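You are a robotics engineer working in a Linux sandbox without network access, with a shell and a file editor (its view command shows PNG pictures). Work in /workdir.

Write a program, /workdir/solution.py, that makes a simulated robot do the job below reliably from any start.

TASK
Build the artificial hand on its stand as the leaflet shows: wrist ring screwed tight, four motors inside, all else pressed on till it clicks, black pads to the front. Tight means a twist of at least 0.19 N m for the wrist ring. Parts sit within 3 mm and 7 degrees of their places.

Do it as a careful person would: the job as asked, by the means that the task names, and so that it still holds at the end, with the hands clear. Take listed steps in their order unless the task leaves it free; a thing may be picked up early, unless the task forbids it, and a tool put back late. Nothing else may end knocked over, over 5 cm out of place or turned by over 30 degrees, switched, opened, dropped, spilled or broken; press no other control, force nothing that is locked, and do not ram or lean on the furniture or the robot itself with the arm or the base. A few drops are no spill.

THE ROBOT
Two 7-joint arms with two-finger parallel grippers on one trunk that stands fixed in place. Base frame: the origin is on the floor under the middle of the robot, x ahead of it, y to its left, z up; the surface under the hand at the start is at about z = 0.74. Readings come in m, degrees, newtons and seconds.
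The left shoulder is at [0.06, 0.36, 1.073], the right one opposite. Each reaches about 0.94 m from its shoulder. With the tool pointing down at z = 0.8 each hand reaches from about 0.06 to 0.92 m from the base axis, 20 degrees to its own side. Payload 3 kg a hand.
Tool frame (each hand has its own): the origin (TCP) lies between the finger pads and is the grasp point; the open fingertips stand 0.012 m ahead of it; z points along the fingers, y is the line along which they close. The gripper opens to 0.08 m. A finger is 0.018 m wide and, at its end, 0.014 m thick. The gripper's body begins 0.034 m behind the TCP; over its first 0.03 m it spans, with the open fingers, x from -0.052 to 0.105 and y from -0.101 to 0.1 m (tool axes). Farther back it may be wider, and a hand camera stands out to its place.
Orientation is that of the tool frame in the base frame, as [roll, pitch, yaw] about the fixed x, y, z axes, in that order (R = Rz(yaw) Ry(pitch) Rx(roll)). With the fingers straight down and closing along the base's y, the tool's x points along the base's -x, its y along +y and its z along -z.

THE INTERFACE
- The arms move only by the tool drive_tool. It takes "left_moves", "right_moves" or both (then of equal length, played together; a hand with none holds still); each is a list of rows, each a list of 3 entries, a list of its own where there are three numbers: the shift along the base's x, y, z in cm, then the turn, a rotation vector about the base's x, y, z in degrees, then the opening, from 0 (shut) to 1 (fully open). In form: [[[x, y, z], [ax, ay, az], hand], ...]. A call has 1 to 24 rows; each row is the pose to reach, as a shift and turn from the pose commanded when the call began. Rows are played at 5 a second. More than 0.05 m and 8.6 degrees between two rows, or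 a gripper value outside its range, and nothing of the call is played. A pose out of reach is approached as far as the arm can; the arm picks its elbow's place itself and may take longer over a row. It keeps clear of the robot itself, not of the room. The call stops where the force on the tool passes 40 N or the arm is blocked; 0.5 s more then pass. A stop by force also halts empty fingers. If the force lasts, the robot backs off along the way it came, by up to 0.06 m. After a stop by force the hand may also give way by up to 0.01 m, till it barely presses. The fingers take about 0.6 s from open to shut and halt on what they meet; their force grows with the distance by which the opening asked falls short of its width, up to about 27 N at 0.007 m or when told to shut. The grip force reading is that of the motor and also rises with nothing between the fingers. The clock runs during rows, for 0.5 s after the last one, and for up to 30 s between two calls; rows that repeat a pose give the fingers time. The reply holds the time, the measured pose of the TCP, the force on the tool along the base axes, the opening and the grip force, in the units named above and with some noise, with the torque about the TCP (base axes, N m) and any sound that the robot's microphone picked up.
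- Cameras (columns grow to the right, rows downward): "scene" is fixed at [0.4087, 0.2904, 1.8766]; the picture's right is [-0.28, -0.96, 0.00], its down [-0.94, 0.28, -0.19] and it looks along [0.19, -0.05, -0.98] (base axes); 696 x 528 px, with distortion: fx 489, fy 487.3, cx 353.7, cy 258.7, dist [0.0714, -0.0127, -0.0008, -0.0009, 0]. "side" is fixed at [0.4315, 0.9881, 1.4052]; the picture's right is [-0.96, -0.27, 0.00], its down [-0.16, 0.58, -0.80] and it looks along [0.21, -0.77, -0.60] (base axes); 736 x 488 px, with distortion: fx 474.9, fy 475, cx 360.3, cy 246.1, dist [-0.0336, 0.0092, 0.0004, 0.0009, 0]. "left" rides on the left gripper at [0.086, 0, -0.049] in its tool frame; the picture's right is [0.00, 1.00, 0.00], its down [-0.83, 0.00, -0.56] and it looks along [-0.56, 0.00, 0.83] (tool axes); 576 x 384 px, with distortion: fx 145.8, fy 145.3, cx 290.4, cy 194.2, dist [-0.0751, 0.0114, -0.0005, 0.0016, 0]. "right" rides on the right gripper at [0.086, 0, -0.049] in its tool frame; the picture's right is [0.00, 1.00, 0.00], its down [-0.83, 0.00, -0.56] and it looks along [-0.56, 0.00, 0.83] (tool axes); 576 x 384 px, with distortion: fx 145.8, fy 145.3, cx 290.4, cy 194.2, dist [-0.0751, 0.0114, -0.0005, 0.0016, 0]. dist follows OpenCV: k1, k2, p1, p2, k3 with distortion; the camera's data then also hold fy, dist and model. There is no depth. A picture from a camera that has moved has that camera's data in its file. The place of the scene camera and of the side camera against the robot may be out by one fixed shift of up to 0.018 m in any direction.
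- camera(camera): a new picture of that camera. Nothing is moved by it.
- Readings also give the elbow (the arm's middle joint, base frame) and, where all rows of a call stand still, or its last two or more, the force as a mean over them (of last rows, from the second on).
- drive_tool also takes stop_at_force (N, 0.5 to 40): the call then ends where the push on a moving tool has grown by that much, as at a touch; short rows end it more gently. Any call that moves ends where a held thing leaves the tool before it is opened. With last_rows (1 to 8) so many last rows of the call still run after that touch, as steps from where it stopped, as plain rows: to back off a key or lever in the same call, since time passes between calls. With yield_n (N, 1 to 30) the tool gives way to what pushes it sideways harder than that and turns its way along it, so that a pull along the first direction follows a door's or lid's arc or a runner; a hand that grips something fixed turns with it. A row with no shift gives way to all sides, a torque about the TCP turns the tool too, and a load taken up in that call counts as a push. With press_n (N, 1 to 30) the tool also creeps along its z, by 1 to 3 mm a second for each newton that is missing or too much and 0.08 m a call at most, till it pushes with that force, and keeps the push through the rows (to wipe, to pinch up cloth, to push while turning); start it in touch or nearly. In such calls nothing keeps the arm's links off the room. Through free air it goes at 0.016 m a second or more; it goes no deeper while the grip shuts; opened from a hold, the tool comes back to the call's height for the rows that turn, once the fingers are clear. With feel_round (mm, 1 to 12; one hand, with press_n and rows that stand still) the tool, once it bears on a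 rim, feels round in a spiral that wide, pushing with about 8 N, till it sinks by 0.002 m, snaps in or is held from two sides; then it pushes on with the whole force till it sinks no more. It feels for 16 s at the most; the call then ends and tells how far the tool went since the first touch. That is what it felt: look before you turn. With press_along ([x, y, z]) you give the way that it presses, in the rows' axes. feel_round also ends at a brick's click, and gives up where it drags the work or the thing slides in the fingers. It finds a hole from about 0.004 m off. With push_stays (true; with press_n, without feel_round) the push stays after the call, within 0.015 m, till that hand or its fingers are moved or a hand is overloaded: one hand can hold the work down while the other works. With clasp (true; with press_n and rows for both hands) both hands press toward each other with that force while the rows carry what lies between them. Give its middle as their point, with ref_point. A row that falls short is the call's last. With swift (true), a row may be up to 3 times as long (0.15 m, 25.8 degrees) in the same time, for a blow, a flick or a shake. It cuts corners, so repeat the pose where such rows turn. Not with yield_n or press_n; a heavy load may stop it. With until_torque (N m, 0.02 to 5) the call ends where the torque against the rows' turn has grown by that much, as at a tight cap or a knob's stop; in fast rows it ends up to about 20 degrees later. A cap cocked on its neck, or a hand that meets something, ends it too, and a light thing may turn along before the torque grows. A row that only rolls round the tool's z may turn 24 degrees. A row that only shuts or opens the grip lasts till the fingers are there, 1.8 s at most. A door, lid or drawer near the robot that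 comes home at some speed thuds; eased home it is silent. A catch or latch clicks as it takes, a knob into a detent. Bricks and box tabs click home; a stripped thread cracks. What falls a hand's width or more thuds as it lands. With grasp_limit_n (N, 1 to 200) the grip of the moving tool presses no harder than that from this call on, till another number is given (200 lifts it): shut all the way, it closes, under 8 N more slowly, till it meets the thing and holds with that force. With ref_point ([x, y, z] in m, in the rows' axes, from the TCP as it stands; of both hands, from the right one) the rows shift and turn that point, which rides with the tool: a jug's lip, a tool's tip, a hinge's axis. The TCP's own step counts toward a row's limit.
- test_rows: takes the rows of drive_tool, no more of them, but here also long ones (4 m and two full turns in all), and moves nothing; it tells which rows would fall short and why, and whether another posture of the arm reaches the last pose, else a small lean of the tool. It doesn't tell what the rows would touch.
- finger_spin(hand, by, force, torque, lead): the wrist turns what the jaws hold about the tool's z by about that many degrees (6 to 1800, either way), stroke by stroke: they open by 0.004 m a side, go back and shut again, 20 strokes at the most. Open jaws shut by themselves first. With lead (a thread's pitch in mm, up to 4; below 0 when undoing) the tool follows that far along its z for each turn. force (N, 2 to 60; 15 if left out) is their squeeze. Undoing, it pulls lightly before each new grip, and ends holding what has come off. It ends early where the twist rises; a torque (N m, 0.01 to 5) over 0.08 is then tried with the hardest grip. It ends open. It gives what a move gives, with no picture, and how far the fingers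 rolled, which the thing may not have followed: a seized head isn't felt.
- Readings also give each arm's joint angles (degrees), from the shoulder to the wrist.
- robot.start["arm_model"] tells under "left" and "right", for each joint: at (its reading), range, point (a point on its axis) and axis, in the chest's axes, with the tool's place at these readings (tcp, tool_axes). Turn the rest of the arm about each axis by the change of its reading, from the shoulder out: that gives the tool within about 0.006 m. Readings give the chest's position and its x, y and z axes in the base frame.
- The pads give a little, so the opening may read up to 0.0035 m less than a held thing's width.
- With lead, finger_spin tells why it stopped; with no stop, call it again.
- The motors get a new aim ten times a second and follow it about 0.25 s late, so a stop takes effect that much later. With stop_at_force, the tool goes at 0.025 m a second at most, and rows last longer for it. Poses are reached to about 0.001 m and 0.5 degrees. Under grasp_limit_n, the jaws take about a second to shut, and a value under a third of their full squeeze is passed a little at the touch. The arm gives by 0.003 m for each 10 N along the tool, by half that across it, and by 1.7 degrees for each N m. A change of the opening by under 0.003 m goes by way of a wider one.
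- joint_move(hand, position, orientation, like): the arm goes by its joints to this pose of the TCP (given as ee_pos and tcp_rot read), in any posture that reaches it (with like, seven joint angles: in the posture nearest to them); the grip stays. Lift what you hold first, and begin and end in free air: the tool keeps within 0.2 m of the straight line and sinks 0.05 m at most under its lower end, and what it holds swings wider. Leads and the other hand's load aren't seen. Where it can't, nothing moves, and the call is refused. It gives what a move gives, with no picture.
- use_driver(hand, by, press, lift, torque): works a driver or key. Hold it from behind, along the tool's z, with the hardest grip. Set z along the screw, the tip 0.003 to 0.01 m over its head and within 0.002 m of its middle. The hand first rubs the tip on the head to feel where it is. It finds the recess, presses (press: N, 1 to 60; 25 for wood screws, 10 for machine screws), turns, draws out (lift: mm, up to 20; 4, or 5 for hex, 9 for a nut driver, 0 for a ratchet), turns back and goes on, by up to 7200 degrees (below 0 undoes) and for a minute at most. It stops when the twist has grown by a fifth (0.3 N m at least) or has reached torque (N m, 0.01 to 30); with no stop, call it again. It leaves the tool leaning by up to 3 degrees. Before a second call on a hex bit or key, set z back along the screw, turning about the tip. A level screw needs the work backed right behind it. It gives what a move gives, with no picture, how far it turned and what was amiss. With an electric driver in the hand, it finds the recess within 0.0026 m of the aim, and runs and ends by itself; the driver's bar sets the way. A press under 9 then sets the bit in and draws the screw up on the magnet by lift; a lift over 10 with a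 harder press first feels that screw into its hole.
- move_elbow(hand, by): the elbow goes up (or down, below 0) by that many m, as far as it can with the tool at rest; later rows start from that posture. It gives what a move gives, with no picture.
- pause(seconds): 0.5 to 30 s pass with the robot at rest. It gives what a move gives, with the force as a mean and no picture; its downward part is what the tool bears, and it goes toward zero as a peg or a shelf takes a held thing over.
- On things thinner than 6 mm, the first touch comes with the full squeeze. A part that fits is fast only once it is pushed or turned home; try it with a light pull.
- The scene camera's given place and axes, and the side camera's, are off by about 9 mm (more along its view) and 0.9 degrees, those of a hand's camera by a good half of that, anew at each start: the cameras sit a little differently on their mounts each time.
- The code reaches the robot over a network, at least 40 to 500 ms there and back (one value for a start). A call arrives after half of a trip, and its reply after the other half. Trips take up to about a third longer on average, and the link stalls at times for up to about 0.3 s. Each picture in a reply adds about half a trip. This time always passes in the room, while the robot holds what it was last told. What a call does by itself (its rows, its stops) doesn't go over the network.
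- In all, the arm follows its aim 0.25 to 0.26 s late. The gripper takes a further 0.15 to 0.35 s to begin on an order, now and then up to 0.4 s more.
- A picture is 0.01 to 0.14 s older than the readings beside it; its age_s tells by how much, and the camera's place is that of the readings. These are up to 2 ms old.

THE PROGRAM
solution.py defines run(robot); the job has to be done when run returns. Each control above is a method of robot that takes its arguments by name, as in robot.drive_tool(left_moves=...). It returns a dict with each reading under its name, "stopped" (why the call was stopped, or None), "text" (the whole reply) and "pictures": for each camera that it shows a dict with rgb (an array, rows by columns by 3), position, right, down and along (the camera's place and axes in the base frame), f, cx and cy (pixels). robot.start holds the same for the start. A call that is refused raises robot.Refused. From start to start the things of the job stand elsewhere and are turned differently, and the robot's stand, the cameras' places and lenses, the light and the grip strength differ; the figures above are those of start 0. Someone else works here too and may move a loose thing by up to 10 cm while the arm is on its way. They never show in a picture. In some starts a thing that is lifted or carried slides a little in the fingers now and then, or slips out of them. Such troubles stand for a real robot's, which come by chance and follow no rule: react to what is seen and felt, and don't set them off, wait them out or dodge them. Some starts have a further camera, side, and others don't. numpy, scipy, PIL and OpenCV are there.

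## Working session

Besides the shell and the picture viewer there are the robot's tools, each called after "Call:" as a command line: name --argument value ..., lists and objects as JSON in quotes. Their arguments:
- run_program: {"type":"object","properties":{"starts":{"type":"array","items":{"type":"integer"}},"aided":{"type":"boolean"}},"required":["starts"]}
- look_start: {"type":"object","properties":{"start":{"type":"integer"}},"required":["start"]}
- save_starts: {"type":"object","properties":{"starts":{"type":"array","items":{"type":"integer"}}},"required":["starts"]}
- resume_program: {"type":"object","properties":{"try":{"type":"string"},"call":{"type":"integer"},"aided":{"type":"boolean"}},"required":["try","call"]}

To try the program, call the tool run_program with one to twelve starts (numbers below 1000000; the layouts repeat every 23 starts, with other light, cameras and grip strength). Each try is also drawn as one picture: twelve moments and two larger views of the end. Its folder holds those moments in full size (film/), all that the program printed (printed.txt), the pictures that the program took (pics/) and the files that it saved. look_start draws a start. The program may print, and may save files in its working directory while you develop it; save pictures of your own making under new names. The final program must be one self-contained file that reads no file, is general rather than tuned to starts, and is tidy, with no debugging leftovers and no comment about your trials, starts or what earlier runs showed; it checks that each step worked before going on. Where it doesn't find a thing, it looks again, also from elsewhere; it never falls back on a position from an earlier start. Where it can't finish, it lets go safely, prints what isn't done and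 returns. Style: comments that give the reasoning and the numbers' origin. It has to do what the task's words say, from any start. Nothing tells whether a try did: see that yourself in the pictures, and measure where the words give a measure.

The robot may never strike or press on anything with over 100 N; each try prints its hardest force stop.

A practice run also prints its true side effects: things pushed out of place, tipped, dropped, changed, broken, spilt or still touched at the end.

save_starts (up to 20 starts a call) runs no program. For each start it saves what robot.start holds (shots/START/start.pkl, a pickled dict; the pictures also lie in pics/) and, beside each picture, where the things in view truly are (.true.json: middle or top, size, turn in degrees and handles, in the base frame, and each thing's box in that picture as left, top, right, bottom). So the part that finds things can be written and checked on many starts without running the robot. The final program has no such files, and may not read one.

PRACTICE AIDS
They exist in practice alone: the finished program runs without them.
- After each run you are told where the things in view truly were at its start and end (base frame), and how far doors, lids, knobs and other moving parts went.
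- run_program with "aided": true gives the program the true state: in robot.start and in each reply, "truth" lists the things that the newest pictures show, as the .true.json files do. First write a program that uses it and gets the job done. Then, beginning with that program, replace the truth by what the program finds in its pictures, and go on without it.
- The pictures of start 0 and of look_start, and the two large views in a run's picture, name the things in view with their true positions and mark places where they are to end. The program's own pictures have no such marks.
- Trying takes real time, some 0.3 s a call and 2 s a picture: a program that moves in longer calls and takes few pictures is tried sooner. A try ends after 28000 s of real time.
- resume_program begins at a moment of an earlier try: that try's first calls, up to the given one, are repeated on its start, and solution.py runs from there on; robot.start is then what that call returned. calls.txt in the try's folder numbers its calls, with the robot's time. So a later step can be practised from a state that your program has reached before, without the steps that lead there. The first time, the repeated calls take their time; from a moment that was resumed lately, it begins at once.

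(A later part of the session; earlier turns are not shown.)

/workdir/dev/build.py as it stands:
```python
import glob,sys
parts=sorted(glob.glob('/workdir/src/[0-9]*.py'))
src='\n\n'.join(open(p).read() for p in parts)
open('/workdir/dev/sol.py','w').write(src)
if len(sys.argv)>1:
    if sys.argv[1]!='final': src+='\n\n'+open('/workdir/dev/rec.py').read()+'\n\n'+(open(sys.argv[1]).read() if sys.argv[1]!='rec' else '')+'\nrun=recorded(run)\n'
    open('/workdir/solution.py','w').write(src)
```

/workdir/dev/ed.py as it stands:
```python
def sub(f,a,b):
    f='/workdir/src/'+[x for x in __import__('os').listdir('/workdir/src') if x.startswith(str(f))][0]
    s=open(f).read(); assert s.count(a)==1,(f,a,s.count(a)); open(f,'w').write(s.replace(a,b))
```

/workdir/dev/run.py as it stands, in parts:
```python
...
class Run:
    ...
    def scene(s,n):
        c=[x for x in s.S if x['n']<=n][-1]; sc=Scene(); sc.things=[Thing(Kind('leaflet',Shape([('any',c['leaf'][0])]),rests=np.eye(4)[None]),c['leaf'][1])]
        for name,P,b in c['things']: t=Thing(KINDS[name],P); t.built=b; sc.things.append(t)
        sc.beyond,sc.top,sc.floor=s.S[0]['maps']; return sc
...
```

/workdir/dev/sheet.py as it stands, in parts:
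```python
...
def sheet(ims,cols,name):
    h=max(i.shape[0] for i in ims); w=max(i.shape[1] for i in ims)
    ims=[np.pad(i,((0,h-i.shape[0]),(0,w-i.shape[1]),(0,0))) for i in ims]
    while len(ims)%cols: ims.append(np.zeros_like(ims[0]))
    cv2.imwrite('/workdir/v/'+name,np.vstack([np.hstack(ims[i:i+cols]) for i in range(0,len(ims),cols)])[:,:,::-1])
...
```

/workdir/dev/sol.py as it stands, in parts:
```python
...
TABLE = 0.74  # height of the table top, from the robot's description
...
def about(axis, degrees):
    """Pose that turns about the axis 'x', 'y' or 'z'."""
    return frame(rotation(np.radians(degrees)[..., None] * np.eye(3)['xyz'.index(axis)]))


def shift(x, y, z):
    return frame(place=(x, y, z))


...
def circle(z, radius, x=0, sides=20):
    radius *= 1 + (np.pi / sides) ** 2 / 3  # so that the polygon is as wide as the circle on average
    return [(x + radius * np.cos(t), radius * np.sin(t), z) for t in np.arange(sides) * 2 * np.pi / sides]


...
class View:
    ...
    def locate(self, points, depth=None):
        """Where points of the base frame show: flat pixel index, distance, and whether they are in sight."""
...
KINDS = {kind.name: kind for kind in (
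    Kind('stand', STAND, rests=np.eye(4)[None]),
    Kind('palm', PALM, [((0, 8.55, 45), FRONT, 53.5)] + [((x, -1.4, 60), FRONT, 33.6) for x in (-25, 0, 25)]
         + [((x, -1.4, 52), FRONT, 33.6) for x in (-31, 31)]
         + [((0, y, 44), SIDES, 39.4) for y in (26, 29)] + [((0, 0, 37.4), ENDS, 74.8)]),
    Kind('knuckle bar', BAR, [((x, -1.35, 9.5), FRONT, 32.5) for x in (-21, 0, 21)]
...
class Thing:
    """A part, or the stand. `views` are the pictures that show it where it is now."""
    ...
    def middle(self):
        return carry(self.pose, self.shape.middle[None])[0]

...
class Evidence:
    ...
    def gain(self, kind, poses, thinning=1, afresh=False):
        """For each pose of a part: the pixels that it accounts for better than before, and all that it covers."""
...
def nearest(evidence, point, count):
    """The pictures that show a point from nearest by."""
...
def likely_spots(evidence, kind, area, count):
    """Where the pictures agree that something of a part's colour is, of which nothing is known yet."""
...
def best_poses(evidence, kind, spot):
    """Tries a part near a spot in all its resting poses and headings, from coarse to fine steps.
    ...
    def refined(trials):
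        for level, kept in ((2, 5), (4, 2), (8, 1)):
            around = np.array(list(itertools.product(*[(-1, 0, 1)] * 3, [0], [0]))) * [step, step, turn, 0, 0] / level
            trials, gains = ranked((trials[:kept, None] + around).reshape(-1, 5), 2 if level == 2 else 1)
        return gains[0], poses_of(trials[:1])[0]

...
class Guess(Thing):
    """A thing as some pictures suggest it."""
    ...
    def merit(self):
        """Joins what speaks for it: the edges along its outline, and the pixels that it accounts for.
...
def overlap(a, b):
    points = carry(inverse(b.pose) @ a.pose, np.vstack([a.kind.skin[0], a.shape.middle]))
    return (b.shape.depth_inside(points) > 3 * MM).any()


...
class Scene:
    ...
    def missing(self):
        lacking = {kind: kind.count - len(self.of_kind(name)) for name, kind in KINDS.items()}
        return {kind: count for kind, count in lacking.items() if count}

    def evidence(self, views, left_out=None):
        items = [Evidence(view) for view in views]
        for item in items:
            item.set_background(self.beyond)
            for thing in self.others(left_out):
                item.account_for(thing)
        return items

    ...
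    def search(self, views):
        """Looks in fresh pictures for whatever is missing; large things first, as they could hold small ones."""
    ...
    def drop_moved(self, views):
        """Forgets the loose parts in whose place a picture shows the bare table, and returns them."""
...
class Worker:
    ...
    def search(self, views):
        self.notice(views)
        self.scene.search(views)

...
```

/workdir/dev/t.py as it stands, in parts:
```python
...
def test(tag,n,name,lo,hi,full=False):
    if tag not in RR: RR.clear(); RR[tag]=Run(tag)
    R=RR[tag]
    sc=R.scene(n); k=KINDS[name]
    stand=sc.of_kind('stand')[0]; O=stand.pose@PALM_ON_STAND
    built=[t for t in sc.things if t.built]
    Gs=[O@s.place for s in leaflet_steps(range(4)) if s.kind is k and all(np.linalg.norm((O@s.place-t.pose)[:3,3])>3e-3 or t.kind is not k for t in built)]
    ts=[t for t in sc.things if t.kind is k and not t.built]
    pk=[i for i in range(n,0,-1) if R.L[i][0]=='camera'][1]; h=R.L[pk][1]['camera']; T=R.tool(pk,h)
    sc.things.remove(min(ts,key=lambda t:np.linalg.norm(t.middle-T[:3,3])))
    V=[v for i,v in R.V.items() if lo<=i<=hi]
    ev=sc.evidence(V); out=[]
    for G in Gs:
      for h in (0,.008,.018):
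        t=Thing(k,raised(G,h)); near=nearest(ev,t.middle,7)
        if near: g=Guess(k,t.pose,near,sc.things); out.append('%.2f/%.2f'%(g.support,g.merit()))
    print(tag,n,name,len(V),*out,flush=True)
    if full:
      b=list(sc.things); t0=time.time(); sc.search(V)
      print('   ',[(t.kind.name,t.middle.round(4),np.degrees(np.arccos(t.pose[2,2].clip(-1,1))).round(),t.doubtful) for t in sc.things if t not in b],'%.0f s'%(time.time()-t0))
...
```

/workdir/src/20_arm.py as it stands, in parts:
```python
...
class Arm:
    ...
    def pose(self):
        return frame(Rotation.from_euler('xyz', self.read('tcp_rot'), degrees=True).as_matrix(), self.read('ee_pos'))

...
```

```bash
cd /workdir/dev; sed -i "s/T=R.tool(pk,h)/T=R.V[pk].tool/" t.py; OMP_NUM_THREADS=1 python t.py
```

```text
028_start26 221 motor 4 0.45/0.00 0.31/0.00 0.38/0.00 0.29/0.00 0.09/0.00 0.07/0.00
028_start26 276 finger link 4
028_start31 343 thumb link 2 0.55/0.07 0.29/0.01 0.34/0.00
028_start31 464 fingertip 2
028_start34 81 wrist ring 4 0.27/0.00 0.26/0.00 0.14/0.00
028_start35 171 knuckle bar 3 0.23/0.00 0.11/0.00 0.09/0.00
028_start37 85 palm 4 0.12/0.00 0.16/0.00 0.12/0.00
028_start37 208 knuckle bar 4 0.28/0.00 0.20/0.00
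028_start39 261 palm 3 0.15/0.00 0.12/0.00 0.17/0.00
028_start39 393 knuckle bar 4
    [] 3 s
028_start39 393 knuckle bar 4
    [] 2 s
```

```bash
cd /workdir/dev; cat > t2.py <<'E'
from run import *
R=Run('028_start39'); ims=[]
for i,v in R.V.items():
    if 393<=i<=419:
        im=v.rgb.copy(); idx,span,seen=v.locate(np.array([[0.652,0.018,0.756]])); y,x=divmod(int(idx[0]),im.shape[1])
        if seen[0]: cv2.circle(im,(x,y),40,(255,0,0),1)
        cv2.putText(im,str(i)+' %.2f'%span[0],(2,14),0,0.5,(255,255,0),1); ims.append(im)
sheet(ims,3,'a.png')
print([t for t in R.L[418][2].get('truth',[]) if 'bar' in t['name']], [t for t in R.L[419][2].get('truth',[]) if 'bar' in t['name']])
k=KINDS['knuckle bar']
for P in k.rests: print(np.degrees(np.arccos(P[2,2].clip(-1,1))).round(),P[2,:3].round(2),Thing(k,P).middle.round(4))
E
OMP_NUM_THREADS=1 python t2.py
```

```text
[{'name': 'knuckle bar', 'centre': [0.652, 0.018, 0.756], 'size': [0.088, 0.033, 0.037], 'yaw': 149.0, 'tilt': 90, 'foot_top_z': [0.74, 0.773]}] [{'name': 'knuckle bar', 'centre': [0.652, 0.018, 0.756], 'size': [0.088, 0.033, 0.037], 'yaw': 149.0, 'tilt': 90, 'foot_top_z': [0.74, 0.773]}]
0.0 [0. 0. 1.] [0.     0.     0.0184]
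122.0 [ 0.    0.85 -0.53] [0.    0.    0.012]
115.0 [ 0.   -0.9  -0.43] [0.     0.     0.0139]
90.0 [ 0. -1.  0.] [0.     0.     0.0163]
90.0 [0. 1. 0.] [0.     0.     0.0163]
172.0 [ 0.14  0.   -0.99] [0.    0.    0.017]
```

View /workdir/v/a.png

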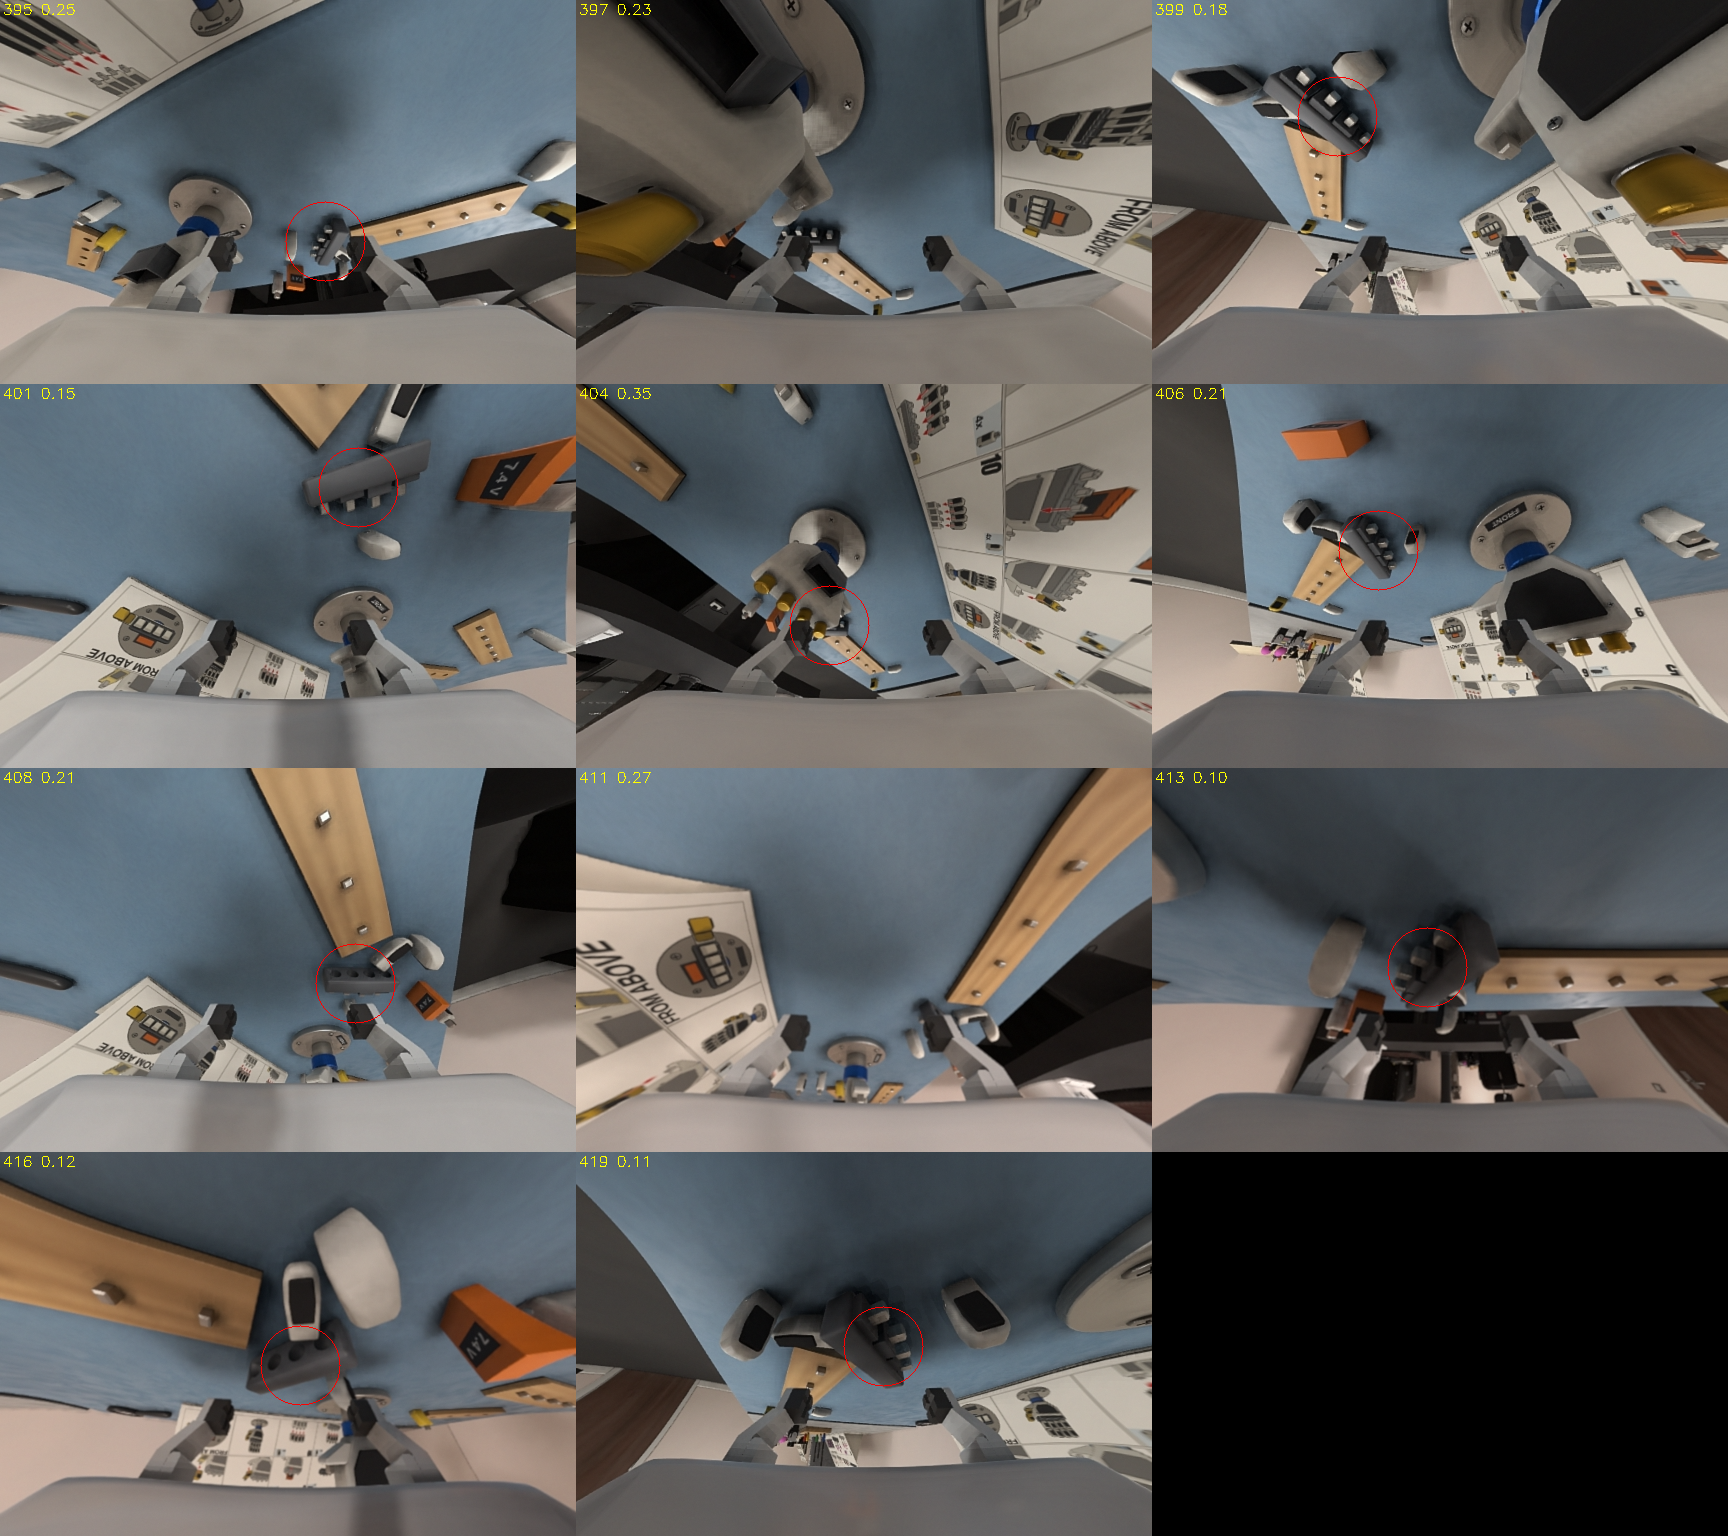

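```bash
cd /workdir/dev; cat > t2.py <<'E'
from run import *
R=Run('028_start39'); k=KINDS['knuckle bar']
for lo,hi in ((393,401),(393,411),(411,419)):
    sc=R.scene(393); sc.things=[t for t in sc.things if t.kind is not k]
    V=[v for i,v in R.V.items() if lo<=i<=hi]; print('moved',[(t.kind.name,t.middle.round(3)) for t in sc.drop_moved(V)])
    ev=sc.evidence(V); sp=likely_spots(ev,k,~sc.beyond,4); print(sp.round(3))
    near=nearest(ev,np.array([0.652,0.018,0.765]),7)
    for s in list(sp[:2])+[np.array([0.652,0.018,0.74])]:
        for P in best_poses(near,k,s):
            g=Guess(k,P,near,sc.things); print('  ',s.round(3),g.middle.round(3),g.pose[2,:3].round(2),'yaw %.0f'%np.degrees(np.arctan2(g.pose[1,0],g.pose[0,0])),'%.2f %.2f'%(g.support,g.merit()))
    for r in (3,4):
      for yaw in (149,-31):
        P=shift(0.652,0.018,TABLE)@about('z',yaw)@k.rests[r]; g=Guess(k,P,near,sc.things)
        print(' true',r,yaw,g.middle.round(3),g.pose[2,:3].round(2),'%.2f %.2f'%(g.support,g.merit()),[tuple(i.gain(k,g.pose[None])[:,0].round()) for i in near],[t.kind.name for t in sc.things[1:] if overlap(g,t)])
E
OMP_NUM_THREADS=1 python t2.py | sed 's/np.float64//g'
```

```text
moved []
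[[ 0.634  0.026  0.74 ]
 [ 0.982 -0.178  0.74 ]
 [ 0.686 -0.262  0.74 ]
 [ 0.814  0.134  0.74 ]]
   [0.634 0.026 0.74 ] [0.647 0.014 0.77 ] [-0. -0.  1.] yaw 154 0.21 0.00
   [0.634 0.026 0.74 ] [0.648 0.016 0.758] [ 0. -0.  1.] yaw 146 0.15 0.00
   [ 0.982 -0.178  0.74 ] [ 1.005 -0.143  0.758] [-0. -0.  1.] yaw -53 0.07 0.00
   [ 0.982 -0.178  0.74 ] [ 0.986 -0.144  0.757] [ 0.14  0.   -0.99] yaw 133 0.21 0.00
   [0.652 0.018 0.74 ] [0.651 0.019 0.756] [ 0.  1. -0.] yaw 149 0.71 0.38
   [0.652 0.018 0.74 ] [0.649 0.015 0.77 ] [-0.  0.  1.] yaw 154 0.21 0.00
 true 3 149 [0.651 0.018 0.756] [-0. -1. -0.] 0.18 0.00 [((223.0), (1668.0)), ((-87.0), (1661.0)), ((-86.0), (856.0))] ['fingertip']
 true 3 -31 [0.651 0.019 0.758] [-0. -1. -0.] 0.40 0.16 [((331.0), (1588.0)), ((110.0), (1649.0)), ((98.0), (906.0))] ['fingertip']
 true 4 149 [0.651 0.019 0.756] [-0.  1.  0.] 0.71 0.38 [((628.0), (1395.0)), ((205.0), (1567.0)), ((191.0), (833.0))] ['fingertip']
 true 4 -31 [0.652 0.017 0.756] [-0.  1.  0.] 0.14 0.00 [((-113.0), (1536.0)), ((-178.0), (1621.0)), ((-29.0), (835.0))] ['fingertip']
moved []
[[ 0.638  0.022  0.74 ]
 [ 1.014 -0.202  0.74 ]
 [ 0.67   0.07   0.74 ]
 [ 0.686 -0.262  0.74 ]]
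   [0.638 0.022 0.74 ] [0.651 0.019 0.756] [-0.  1.  0.] yaw 149 0.71 0.39
   [0.638 0.022 0.74 ] [0.649 0.014 0.768] [0. 0. 1.] yaw 145 0.22 0.00
   [ 1.014 -0.202  0.74 ] [ 1.026 -0.237  0.766] [-0. -1. -0.] yaw 131 0.32 0.08
   [0.652 0.018 0.74 ] [0.651 0.019 0.756] [-0.  1.  0.] yaw 149 0.71 0.39
   [0.652 0.018 0.74 ] [0.648 0.015 0.758] [0. 0. 1.] yaw 145 0.21 0.00
 true 3 149 [0.652 0.018 0.756] [ 0. -1.  0.] 0.21 0.00 [((195.0), (1672.0)), ((-73.0), (1662.0)), ((16.0), (998.0)), ((19.0), (1340.0)), ((-86.0), (858.0)), ((-5.0), (195.0))] ['fingertip']
 true 3 -31 [0.651 0.019 0.759] [ 0. -1.  0.] 0.44 0.18 [((318.0), (1595.0)), ((94.0), (1672.0)), ((319.0), (1194.0)), ((186.0), (1347.0)), ((108.0), (908.0)), ((-15.0), (216.0))] ['fingertip']
 true 4 149 [0.651 0.019 0.756] [ 0.  1. -0.] 0.71 0.39 [((633.0), (1395.0)), ((204.0), (1567.0)), ((454.0), (1096.0)), ((383.0), (1276.0)), ((192.0), (833.0)), ((12.0), (191.0))] ['fingertip']
 true 4 -31 [0.652 0.018 0.756] [-0.  1.  0.] 0.20 0.00 [((-139.0), (1590.0)), ((-235.0), (1630.0)), ((-13.0), (958.0)), ((-7.0), (1270.0)), ((-80.0), (827.0)), ((20.0), (161.0))] ['fingertip']
moved []
[[ 0.63   0.022  0.74 ]
 [ 0.566  0.13   0.74 ]
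 [ 0.686 -0.254  0.74 ]
 [ 0.89  -0.226  0.74 ]]
   [0.63  0.022 0.74 ] [0.643 0.004 0.752] [ 0.    0.85 -0.53] yaw -30 0.14 0.00
   [0.63  0.022 0.74 ] [0.643 0.003 0.756] [ 0.  1. -0.] yaw -30 0.28 0.17
   [0.652 0.018 0.74 ] [0.642 0.005 0.752] [-0.    0.85 -0.53] yaw -34 0.13 0.00
   [0.652 0.018 0.74 ] [0.642 0.003 0.756] [-0.  1.  0.] yaw -31 0.24 0.00
 true 3 149 [0.652 0.017 0.756] [-0. -1. -0.] 0.09 0.00 [((44.0), (2401.0)), ((394.0), (2511.0)), ((353.0), (2138.0))] ['fingertip']
 true 3 -31 [0.652 0.017 0.756] [-0. -1.  0.] 0.22 0.00 [((395.0), (2899.0)), ((606.0), (2614.0)), ((823.0), (2430.0))] ['fingertip']
 true 4 149 [0.652 0.018 0.756] [-0.  1. -0.] 0.40 0.24 [((523.0), (2650.0)), ((1074.0), (2591.0)), ((1083.0), (2380.0))] ['fingertip']
 true 4 -31 [0.652 0.018 0.756] [ 0.  1. -0.] 0.08 0.00 [((-255.0), (2328.0)), ((171.0), (2259.0)), ((311.0), (1938.0))] ['fingertip']
```

```bash
cd /workdir/dev; python - <<'E'
from ed import sub
sub(50,'''def best_poses(evidence, kind, spot):
    """Tries a part near a spot in all its resting poses and headings, from coarse to fine steps.

    Gives the best pose, and the best in another way of resting if that comes close.
    """''','''def best_poses(evidence, kind, spot, thorough):
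    """Tries a part near a spot in all its resting poses and headings, from coarse to fine steps.

    Gives the best pose, and the best in another way of resting if that comes close. Colours alone may
    mislead, as in a shadow; a thorough search also gives other headings and more of the runners-up.
    """''')
sub(50,'''    ways = list(dict.fromkeys(map(tuple, trials[:, 3:])))
    ways = ways[:3] + [way for way in ways[3:] if way[1] == 0]  # standing upright is always tried
    results = sorted((refined(trials[(trials[:, 3:] == way).all(1)]) for way in ways), key=lambda result: -result[0])
    return [pose for gain, pose in results[:2] if gain > 0.85 * results[0][0]]
''','''    labels, tried, kept, share = np.c_[trials[:, 2] // 90 * thorough, trials[:, 3:]], *((14, 10, 0.6) if thorough else (3, 2, 0.85))
    ways = list(dict.fromkeys(map(tuple, labels)))
    ways = ways[:tried] + [way for way in ways[tried:] if way[2] == 0 and not thorough]  # standing upright is always tried
    results = sorted((refined(trials[(labels == way).all(1)]) for way in ways), key=lambda result: -result[0])
    return [pose for gain, pose in results[:kept] if gain > share * results[0][0]]
''')
sub(50,'''        for spot in spots:
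            near = nearest(evidence, spot + [0, 0, 0.025], 7)
            guesses += [Guess(kind, pose, near, known + found) for kind in filter(lacking, kinds) if near
                        for pose in best_poses(near, kind, spot)]''','''        for rank, spot in enumerate(spots):
            near = nearest(evidence, spot + [0, 0, 0.025], 7)
            guesses += [Guess(kind, pose, near, known + found) for kind in filter(lacking, kinds) if near
                        for pose in best_poses(near, kind, spot, thorough=turn == 1 and rank < 2)]''')
E
python build.py; cat > t2.py <<'E'
from run import *
import time
R=Run('028_start39'); k=KINDS['knuckle bar']
for lo,hi in ((393,401),(393,411),(411,419)):
    sc=R.scene(393); sc.things=[t for t in sc.things if t.kind is not k]
    V=[v for i,v in R.V.items() if lo<=i<=hi]; sc.drop_moved(V); b=list(sc.things); t0=time.time(); sc.search(V)
    print([(t.kind.name,t.middle.round(4),t.pose[2,:3].round(2),t.doubtful) for t in sc.things if t not in b],[k.name for k in sc.missing()],'%.0f s'%(time.time()-t0))
E
OMP_NUM_THREADS=1 python t2.py | sed 's/np.float64//g'; cat bench.py | head -40; cat det.py
```

```text
[('knuckle bar', array([0.6511, 0.0185, 0.7563]), array([-0.,  1.,  0.]), np.False_), ('fingertip', array([ 0.6002, -0.0011,  0.7507]), array([-0.  , -1.  , -0.08]), np.False_)] [] 5 s
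[('knuckle bar', array([0.6511, 0.0185, 0.7562]), array([ 0.,  1., -0.]), np.False_), ('fingertip', array([ 0.6004, -0.001 ,  0.7507]), array([ 0.  , -1.  , -0.08]), np.False_)] [] 6 s
[('knuckle bar', array([0.652 , 0.0178, 0.7562]), array([-0.,  1., -0.]), np.False_), ('fingertip', array([ 0.6001, -0.0025,  0.7507]), array([-0.  , -1.  , -0.08]), np.False_)] [] 3 s
from run import *
from det import TN
R=Run('022'); recs=pickle.load(open('/tmp/held022.pkl','rb')); beyond=R.S[0]['maps'][0]
cases=[]
for r in recs:
    v=R.V[r['n']]; kind=KINDS[r['kind']]; tool=v.tool; held=r['held']
    seen=inverse(R.tool(r['grip_n'],r['side']))@r['table']; d=seen@inverse(held); mv=vec(d); held2=offset(mv[0],0,mv[2])@about('y',mv[4])@held
    tr=[t for t in R.L[r['n']][2]['truth'] if TN.get(t['name'],t['name'])==kind.name]; mid=lambda h:carry(h,kind.shape.middle[None])[0]
    true=held2
    if tr:
        c=min((carry(inverse(tool),np.array([t['centre']]))[0] for t in tr),key=lambda c:np.linalg.norm(c-mid(held)))
        true=shift(*(c-mid(held)))@held
    things=[Thing(KINDS[n],P) for n,P in r['things']]
    cases.append(dict(n=r['n'],view=v,kind=kind,true=true,held=held,held2=held2,things=things,has=bool(tr)))
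def err(c,h): return ((carry(h,c['kind'].shape.middle[None])-carry(c['true'],c['kind'].shape.middle[None]))[0]*1e3).round(1)
def evidence(c):
    sc=Scene(); sc.things=c['things']; sc.beyond=beyond; return sc.evidence([c['view']])[0]
if __name__=='__main__':
    for c in cases:
        v,kind,tool=c['view'],c['kind'],c['view'].tool; e=evidence(c); row=[]
        g=tool[2,:3]*[1,0,1]; g=-unit(g)
        for s in (-8,-4,0,4,8,12):
            P=tool@shift(*(g*s*MM))@c['true']
            P2,sup=fit_outline(kind.shape,P,[v],c['things'],axes=tool[:3,:3],spread=(0.3,0.5,0.7,0.5,0.5,0.5),reaches=(3,2,2)); gain,area=e.gain(kind,P2[None])[:,0]
            row.append('%4.1f %.2f %4.0f'%(err(c,inverse(tool)@P2)[2],sup,gain))
        print(c['n'],kind.name[:11].ljust(11),'*'*c['has'],err(c,c['held']),err(c,c['held2']),' | '.join(row),'area %.0f'%area)
from data import *
TN={'finger motor':'motor','hand palm':'palm','thumb end':'thumb tip'}
def errors(things,truth):
    out=[]; used=set()
    for t in truth:
        n=TN.get(t['name'],t['name']); c=[x for x in things if x.kind.name==n]
        if not c: out.append(f'MISSING {n}'); continue
        x=min(c,key=lambda x:np.linalg.norm(x.middle-t['centre'])); d=(x.middle-t['centre'])*1e3
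        tilt=np.degrees(np.arccos(np.clip(x.pose[2,2],-1,1))); dy=wrap(np.degrees(np.arctan2(x.pose[1,0],x.pose[0,0]))-t['yaw']) if len(x.kind.twins)==1 and tilt<20 else 0
        if np.abs(d).max()>2 or abs(dy)>4 or abs(tilt-t['tilt'])>4: out.append(f"{n} {t['centre']} d{d.round(1)} yaw{dy:.0f} tilt{tilt:.0f}/{t['tilt']}")
    for k in KINDS.values():
        if sum(x.kind is k for x in things)!=k.count: out.append(f'COUNT {k.name}')
    return out
def detect(st):
    link,arms,cams,V,truth=survey(st); sc=Scene(); sc.take_stock(list(cams.values()),V); sc.face_stand(sc.of_kind('stand')[0]); sc.moved=sc.drop_moved(V)
    out=dict(err=[c.error for c in cams.values()],col=[c.table_colour for c in cams.values()],things=[(t.kind.name,t.pose,[V.index(v) for v in t.views]) for t in sc.things[1:]],leaf=(sc.things[0].shape.pieces[0]/MM,sc.things[0].pose),maps=(sc.beyond,sc.top,sc.floor))
    pickle.dump(out,open(f'/workdir/dev/cache/{st}.pkl','wb'))
    return sc,truth
def cached(st):
    link,arms,cams,V,truth=survey(st); c=pickle.load(open(f'/workdir/dev/cache/{st}.pkl','rb')); sc=Scene()
    for cam,e,col in zip(cams.values(),c['err'],c['col']): cam.error=e; cam.table_colour=col
    sc.things=[Thing(Kind('leaflet',Shape([('any',c['leaf'][0])]),rests=np.eye(4)[None]),c['leaf'][1])]+[Thing(KINDS[n],P,[V[i] for i in vi]) for n,P,vi in c['things']]
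    sc.beyond,sc.top,sc.floor=c['maps']
    return link,arms,cams,V,sc
if __name__=='__main__':
    for st in map(int,sys.argv[1:]):
        t0=time.time(); sc,truth=detect(st); T=sc.things[1:]
        S=sc.of_kind('stand')[0].pose
        print(st,round(time.time()-t0),'s stand',(S[:2,3]*1e3).round(1),np.degrees(np.arctan2(S[1,0],S[0,0])).round(1),'doubt',[t.kind.name for t in T if t.doubtful],'moved',[t.kind.name for t in sc.moved],errors(T,truth),flush=True)
```

```bash
cd /workdir/dev; rm -rf cache_old; cp -r cache cache_old; export OMP_NUM_THREADS=1; (timeout 570 python det.py 0 1 2 3 4 5 6 7 8 9 10 > k1.log 2>&1 &) ; timeout 570 python det.py 11 12 13 14 15 16 17 18 19 20 21 22 > k2.log 2>&1; sleep 2; cat k1.log k2.log | cut -c1-250
```

```text
0 38 s stand [760.3 110.3] -89.8 doubt [] moved [] []
1 53 s stand [759.8 109.9] -89.7 doubt ['finger link'] moved [] ['MISSING palm', 'COUNT palm']
2 45 s stand [760.1 160.2] -89.7 doubt ['motor', 'finger link'] moved [] []
3 53 s stand [759.8 160.3] -89.8 doubt ['thumb tip', 'motor'] moved [] []
4 49 s stand [759.7 110. ] -90.1 doubt ['finger link', 'finger link'] moved [] []
5 46 s stand [760.2 160.1] -89.8 doubt ['finger link'] moved [] []
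6 51 s stand [810.  109.9] -89.9 doubt [] moved [] []
7 49 s stand [760.  160.3] -89.9 doubt ['finger link'] moved [] []
8 47 s stand [760.3 159.8] -90.0 doubt [] moved [] []
9 51 s stand [760.  159.8] -89.9 doubt ['battery'] moved [] []
10 49 s stand [759.7 110.6] -89.9 doubt [] moved [] []
11 38 s stand [759.9 160.3] -89.9 doubt [] moved [] []
12 38 s stand [759.7 159.8] -89.9 doubt [] moved [] []
13 44 s stand [760.1 109.7] -90.0 doubt [] moved [] []
14 49 s stand [759.6 110.4] -89.9 doubt [] moved [] []
15 48 s stand [760.4 110.3] -89.8 doubt [] moved [] []
16 49 s stand [760.2 159.9] -89.8 doubt [] moved [] ['fingertip [0.752, 0.112, 0.774] d[ -91.  -113.2  -12.2] yaw-88 tilt0/0', 'COUNT fingertip']
17 47 s stand [809.8 160.1] -89.9 doubt ['finger link'] moved [] ['motor [0.797, 0.462, 0.759] d[-0.4  0.4 -2. ] yaw0 tilt0/0']
18 49 s stand [760.4 110. ] -89.8 doubt ['thumb tip'] moved [] []
19 49 s stand [759.9 160.1] -89.9 doubt ['thumb tip', 'finger link'] moved [] []
20 64 s stand [760.1 160.2] -89.3 doubt ['finger link', 'fingertip'] moved [] []
21 53 s stand [760.1 159.7] -89.9 doubt [] moved [] []
```

```bash
cd /workdir/dev; pkill -f det.py; sleep 1; python build.py rec; cp -r ../src ../src_v3; free -m; df -h /workdir | tail -1
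```

```text
               total        used        free      shared  buff/cache   available
Mem:            3984         331        3617          13         264        3653
Swap:              0           0           0
/dev/vda        252G  3.8G   78G   5% /
```

Call:
run_program --starts '[52,54,57,58,60,61]' --aided true

```text
start 52: the program ran to its end; ended at 1173 s after 546 calls; force stops 1, the hardest at 46 N; side effects: none; picture: runs/030_start52/film.png
truly, at the start (base frame, m): finger motor middle [0.805, 0.512, 0.759], turned -88.0 degrees; finger motor middle [0.807, 0.466, 0.759], turned -88.0 degrees; finger motor middle [0.809, 0.42, 0.759], turned -88.0 degrees; finger motor middle [0.811, 0.374, 0.759], turned -88.0 degrees; wrist ring middle [0.656, 0.236, 0.75], turned 42.0 degrees; hand palm middle [0.913, 0.192, 0.777], turned -71.0 degrees; knuckle bar middle [0.683, 0.01, 0.758], turned -81.0 degrees; finger link middle [0.837, 0.587, 0.765], turned 36.0 degrees; fingertip middle [0.729, -0.154, 0.762], turned -127.0 degrees; finger link middle [0.622, 0.266, 0.749], turned -138.0 degrees; fingertip middle [0.805, -0.067, 0.749], turned 5.0 degrees; finger link middle [0.772, 0.272, 0.765], turned 97.0 degrees; fingertip middle [0.593, -0.187, 0.762], turned -89.0 degrees; finger link middle [0.717, 0.132, 0.765], turned -29.0 degrees; fingertip middle [0.829, -0.26, 0.762], turned 175.0 degrees; thumb link middle [0.775, 0.091, 0.774], turned -12.0 degrees
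truly, at the end (base frame, m): finger motor middle [0.81, 0.141, 0.866], turned -126.0 degrees; finger motor middle [0.81, 0.1, 0.866], turned -137.0 degrees; finger motor middle [0.81, 0.12, 0.866], turned -117.0 degrees; finger motor middle [0.81, 0.078, 0.866], turned -83.0 degrees; wrist ring middle [0.81, 0.11, 0.786], turned 157.0 degrees; hand palm middle [0.818, 0.097, 0.834], turned -90.0 degrees; knuckle bar middle [0.812, 0.11, 0.89], turned 90.0 degrees; finger link middle [0.809, 0.12, 0.923], turned -90.0 degrees; fingertip middle [0.807, 0.099, 0.958], turned -90.0 degrees; finger link middle [0.775, -0.004, 0.749], turned -121.0 degrees; fingertip middle [0.741, 0.012, 0.749], turned 62.0 degrees; finger link middle [0.809, 0.079, 0.916], turned -91.0 degrees; fingertip middle [0.807, 0.078, 0.954], turned -90.0 degrees; finger link middle [0.809, 0.099, 0.92], turned -90.0 degrees; fingertip middle [0.807, 0.12, 0.961], turned -90.0 degrees; thumb link middle [0.806, 0.046, 0.851], turned -89.0 degrees
fingertip: the fingertip did not go home
fingertip: the left arm fell short
fingertip: the left arm fell short
fingertip: the left arm fell short
fingertip: the left arm fell short
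fingertip: the fingertip slipped out
fingertip: the right arm fell short
fingertip: stopped in row 3 (right hand): the force on the tool passed its limit at 46 N (the readings are from after the stop); the commanded pose is now the measured one
fingertip: the right arm has no way there
fingertip: the left arm fell short
fingertip: the left arm fell short
fingertip: the fingers did not close on the fingertip as meant
Giving up: Trouble('the fingertip could not be fitted')
Not done: fingertip
real s 1364 cpu 177 robot s 1172.8 calls 546 MB 550

start 54: the program ran to its end; ended at 913 s after 395 calls; force stops 0; side effects: none; picture: runs/030_start54/film.png
truly, at the start (base frame, m): finger motor middle [0.721, 0.512, 0.759], turned -92.0 degrees; finger motor middle [0.719, 0.466, 0.759], turned -92.0 degrees; finger motor middle [0.717, 0.42, 0.759], turned -92.0 degrees; finger motor middle [0.715, 0.374, 0.759], turned -92.0 degrees; wrist ring middle [0.635, 0.278, 0.75], turned -96.0 degrees; hand palm middle [0.85, 0.407, 0.777], turned -103.0 degrees; knuckle bar middle [0.765, 0.038, 0.758], turned -132.0 degrees; finger link middle [0.72, 0.637, 0.765], turned 124.0 degrees; fingertip middle [0.814, -0.149, 0.762], turned -2.0 degrees; finger link middle [0.71, 0.689, 0.765], turned 11.0 degrees; fingertip middle [0.762, -0.054, 0.762], turned 96.0 degrees; finger link middle [0.705, 0.279, 0.765], turned 53.0 degrees; fingertip middle [0.54, 0.2, 0.762], turned -15.0 degrees; finger link middle [0.603, 0.2, 0.765], turned 168.0 degrees; fingertip middle [0.804, -0.231, 0.762], turned 14.0 degrees; thumb link middle [0.811, 0.175, 0.774], turned 19.0 degrees
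truly, at the end (base frame, m): finger motor middle [0.76, 0.192, 0.866], turned -132.0 degrees; finger motor middle [0.76, 0.171, 0.866], turned -130.0 degrees; finger motor middle [0.76, 0.128, 0.866], turned -112.0 degrees; finger motor middle [0.76, 0.149, 0.866], turned -126.0 degrees; wrist ring middle [0.76, 0.16, 0.786], turned -24.0 degrees; hand palm middle [0.768, 0.147, 0.834], turned -90.0 degrees; knuckle bar middle [0.759, 0.16, 0.89], turned -90.0 degrees; finger link middle [0.759, 0.17, 0.92], turned -90.0 degrees; fingertip middle [0.757, 0.192, 0.954], turned -90.0 degrees; finger link middle [0.759, 0.149, 0.923], turned -89.0 degrees; fingertip middle [0.757, 0.149, 0.961], turned -90.0 degrees; finger link middle [0.759, 0.191, 0.916], turned -90.0 degrees; fingertip middle [0.757, 0.128, 0.958], turned -90.0 degrees; finger link middle [0.759, 0.128, 0.92], turned -90.0 degrees; fingertip middle [0.757, 0.17, 0.958], turned -90.0 degrees; thumb link middle [0.756, 0.096, 0.851], turned -90.0 degrees
The hand is built.
real s 1049 cpu 118 robot s 913.2 calls 395 MB 633

start 57: the program ran to its end; ended at 685 s after 343 calls; force stops 0; side effects: none; picture: runs/030_start57/film.png
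truly, at the start (base frame, m): finger motor middle [0.683, 0.581, 0.757], turned -70.0 degrees; finger motor middle [0.855, 0.54, 0.759], turned -82.0 degrees; finger motor middle [0.861, 0.495, 0.759], turned -82.0 degrees; finger motor middle [0.772, 0.338, 0.757], turned 65.0 degrees; wrist ring middle [0.69, 0.269, 0.75], turned 20.0 degrees; hand palm middle [0.855, 0.296, 0.777], turned 7.0 degrees; knuckle bar middle [0.797, -0.097, 0.758], turned -71.0 degrees; finger link middle [0.772, 0.55, 0.765], turned -10.0 degrees; fingertip middle [0.806, 0.07, 0.762], turned -86.0 degrees; finger link middle [0.609, 0.294, 0.765], turned -106.0 degrees; fingertip middle [0.63, 0.144, 0.762], turned -160.0 degrees; finger link middle [0.834, 0.601, 0.777], turned -118.0 degrees; fingertip middle [0.78, -0.214, 0.762], turned 36.0 degrees; finger link middle [0.552, 0.043, 0.765], turned -154.0 degrees; fingertip middle [0.55, -0.177, 0.762], turned -130.0 degrees; thumb link middle [0.555, 0.477, 0.762], turned -172.0 degrees
truly, at the end (base frame, m): finger motor middle [0.76, 0.129, 0.866], turned -105.0 degrees; finger motor middle [0.76, 0.192, 0.866], turned -172.0 degrees; finger motor middle [0.76, 0.171, 0.866], turned -164.0 degrees; finger motor middle [0.76, 0.149, 0.866], turned 39.0 degrees; wrist ring middle [0.76, 0.16, 0.786], turned 8.0 degrees; hand palm middle [0.768, 0.147, 0.834], turned -90.0 degrees; knuckle bar middle [0.759, 0.16, 0.89], turned -90.0 degrees; finger link middle [0.759, 0.149, 0.923], turned -90.0 degrees; fingertip middle [0.757, 0.15, 0.961], turned -90.0 degrees; finger link middle [0.759, 0.17, 0.92], turned -90.0 degrees; fingertip middle [0.757, 0.171, 0.958], turned -90.0 degrees; finger link middle [0.759, 0.191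, 0.916], turned -90.0 degrees; fingertip middle [0.757, 0.191, 0.954], turned -90.0 degrees; finger link middle [0.759, 0.128, 0.92], turned -90.0 degrees; fingertip middle [0.757, 0.128, 0.958], turned -89.0 degrees; thumb link middle [0.756, 0.096, 0.851], turned -91.0 degrees
The hand is built.
real s 840 cpu 103 robot s 685.3 calls 343 MB 463

start 58: the program ran to its end; ended at 732 s after 361 calls; force stops 0; side effects: none; picture: runs/030_start58/film.png
truly, at the start (base frame, m): finger motor middle [0.789, 0.611, 0.759], turned -87.0 degrees; finger motor middle [0.791, 0.565, 0.759], turned -87.0 degrees; finger motor middle [0.793, 0.519, 0.759], turned -87.0 degrees; finger motor middle [0.868, 0.355, 0.757], turned -44.0 degrees; wrist ring middle [0.714, 0.23, 0.75], turned -26.0 degrees; hand palm middle [0.85, 0.276, 0.777], turned 159.0 degrees; knuckle bar middle [0.757, -0.165, 0.758], turned -117.0 degrees; finger link middle [0.563, 0.28, 0.765], turned 41.0 degrees; fingertip middle [0.668, 0.118, 0.762], turned 21.0 degrees; finger link middle [0.553, 0.46, 0.765], turned -171.0 degrees; fingertip middle [0.574, 0.053, 0.762], turned 134.0 degrees; finger link middle [0.727, 0.293, 0.765], turned 116.0 degrees; fingertip middle [0.82, -0.326, 0.762], turned 119.0 degrees; finger link middle [0.566, 0.655, 0.765], turned -63.0 degrees; fingertip middle [0.618, 0.063, 0.762], turned 29.0 degrees; thumb link middle [0.616, 0.201, 0.762], turned 144.0 degrees
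truly, at the end (base frame, m): finger motor middle [0.76, 0.15, 0.866], turned -130.0 degrees; finger motor middle [0.76, 0.128, 0.866], turned -127.0 degrees; finger motor middle [0.76, 0.17, 0.866], turned -136.0 degrees; finger motor middle [0.76, 0.192, 0.866], turned -113.0 degrees; wrist ring middle [0.76, 0.16, 0.786], turned -21.0 degrees; hand palm middle [0.768, 0.147, 0.834], turned -90.0 degrees; knuckle bar middle [0.759, 0.16, 0.89], turned -90.0 degrees; finger link middle [0.759, 0.149, 0.923], turned -90.0 degrees; fingertip middle [0.757, 0.171, 0.958], turned -90.0 degrees; finger link middle [0.759, 0.17, 0.92], turned -90.0 degrees; fingertip middle [0.757, 0.128, 0.958], turned -90.0 degrees; finger link middle [0.759, 0.191, 0.916], turned -90.0 degrees; fingertip middle [0.757, 0.191, 0.954], turned -90.0 degrees; finger link middle [0.759, 0.128, 0.92], turned -90.0 degrees; fingertip middle [0.757, 0.15, 0.961], turned -91.0 degrees; thumb link middle [0.756, 0.096, 0.851], turned -90.0 degrees
motor: stopped in row 5 (left hand): the held thing left the tool; the commanded pose is now the measured one
The hand is built.
real s 853 cpu 102 robot s 732.1 calls 361 MB 539

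start 60: the program ran to its end; ended at 883 s after 421 calls; force stops 0; side effects: none; picture: runs/030_start60/film.png
truly, at the start (base frame, m): finger motor middle [0.741, 0.573, 0.757], turned 58.0 degrees; finger motor middle [0.835, 0.51, 0.759], turned -64.0 degrees; finger motor middle [0.856, 0.469, 0.759], turned -64.0 degrees; finger motor middle [0.876, 0.427, 0.759], turned -64.0 degrees; wrist ring middle [0.722, 0.274, 0.75], turned 153.0 degrees; hand palm middle [0.842, 0.158, 0.777], turned 158.0 degrees; knuckle bar middle [0.59, 0.045, 0.758], turned 12.0 degrees; finger link middle [0.549, 0.297, 0.765], turned -146.0 degrees; fingertip middle [0.672, 0.061, 0.762], turned -108.0 degrees; finger link middle [0.673, 0.131, 0.765], turned 71.0 degrees; fingertip middle [0.802, -0.103, 0.762], turned -107.0 degrees; finger link middle [0.635, 0.182, 0.765], turned -2.0 degrees; fingertip middle [0.542, -0.044, 0.762], turned 134.0 degrees; finger link middle [0.664, 0.628, 0.765], turned -14.0 degrees; fingertip middle [0.554, -0.143, 0.762], turned -80.0 degrees; thumb link middle [0.606, 0.127, 0.762], turned 89.0 degrees
truly, at the end (base frame, m): finger motor middle [0.76, 0.079, 0.866], turned 26.0 degrees; finger motor middle [0.76, 0.1, 0.866], turned -133.0 degrees; finger motor middle [0.76, 0.12, 0.866], turned -127.0 degrees; finger motor middle [0.76, 0.142, 0.866], turned -110.0 degrees; wrist ring middle [0.76, 0.11, 0.786], turned 147.0 degrees; hand palm middle [0.768, 0.098, 0.834], turned -90.0 degrees; knuckle bar middle [0.759, 0.11, 0.89], turned -90.0 degrees; finger link middle [0.759, 0.078, 0.92], turned -90.0 degrees; fingertip middle [0.757, 0.141, 0.954], turned -90.0 degrees; finger link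 middle [0.759, 0.141, 0.916], turned -90.0 degrees; fingertip middle [0.757, 0.121, 0.958], turned -91.0 degrees; finger link middle [0.759, 0.12, 0.92], turned -90.0 degrees; fingertip middle [0.757, 0.079, 0.958], turned -90.0 degrees; finger link middle [0.759, 0.1, 0.923], turned -90.0 degrees; fingertip middle [0.757, 0.099, 0.961], turned -89.0 degrees; thumb link middle [0.756, 0.046, 0.851], turned -90.0 degrees
fingertip: the fingertip did not go home
fingertip: the fingertip has shifted too far in the fingers
The hand is built.
real s 1052 cpu 113 robot s 882.9 calls 421 MB 534

start 61: the program ran to its end; ended at 882 s after 376 calls; force stops 0; side effects: none; picture: runs/030_start61/film.png
truly, at the start (base frame, m): finger motor middle [0.878, 0.587, 0.757], turned -147.0 degrees; finger motor middle [0.76, 0.473, 0.759], turned -90.0 degrees; finger motor middle [0.76, 0.427, 0.759], turned -90.0 degrees; finger motor middle [0.76, 0.381, 0.759], turned -90.0 degrees; wrist ring middle [0.832, 0.313, 0.75], turned -93.0 degrees; hand palm middle [0.948, 0.37, 0.777], turned -95.0 degrees; knuckle bar middle [0.656, 0.036, 0.758], turned 173.0 degrees; finger link middle [0.784, 0.219, 0.765], turned 42.0 degrees; fingertip middle [0.64, 0.153, 0.762], turned -77.0 degrees; finger link middle [0.697, 0.501, 0.765], turned -150.0 degrees; fingertip middle [0.702, -0.228, 0.762], turned 133.0 degrees; finger link middle [0.595, 0.182, 0.765], turned -29.0 degrees; fingertip middle [0.724, -0.078, 0.762], turned -137.0 degrees; finger link middle [0.687, 0.613, 0.765], turned -174.0 degrees; fingertip middle [0.741, -0.137, 0.762], turned -23.0 degrees; thumb link middle [0.696, 0.429, 0.762], turned 131.0 degrees
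truly, at the end (base frame, m): finger motor middle [0.76, 0.141, 0.866], turned 132.0 degrees; finger motor middle [0.76, 0.1, 0.866], turned -134.0 degrees; finger motor middle [0.76, 0.121, 0.866], turned -121.0 degrees; finger motor middle [0.76, 0.078, 0.866], turned -111.0 degrees; wrist ring middle [0.76, 0.11, 0.786], turned -95.0 degrees; hand palm middle [0.768, 0.097, 0.834], turned -90.0 degrees; knuckle bar middle [0.759, 0.11, 0.89], turned -90.0 degrees; finger link middle [0.759, 0.141, 0.916], turned -90.0 degrees; fingertip middle [0.757, 0.079, 0.958], turned -90.0 degrees; finger link middle [0.759, 0.079, 0.92], turned -90.0 degrees; fingertip middle [0.757, 0.141, 0.954], turned -90.0 degrees; finger link middle [0.759, 0.099, 0.923], turned -90.0 degrees; fingertip middle [0.757, 0.099, 0.961], turned -90.0 degrees; finger link middle [0.759, 0.12, 0.92], turned -89.0 degrees; fingertip middle [0.757, 0.121, 0.958], turned -90.0 degrees; thumb link middle [0.756, 0.046, 0.851], turned -91.0 degrees
wrist ring: the fingers did not close on the palm as meant
The hand is built.
real s 996 cpu 129 robot s 882.2 calls 376 MB 506
```

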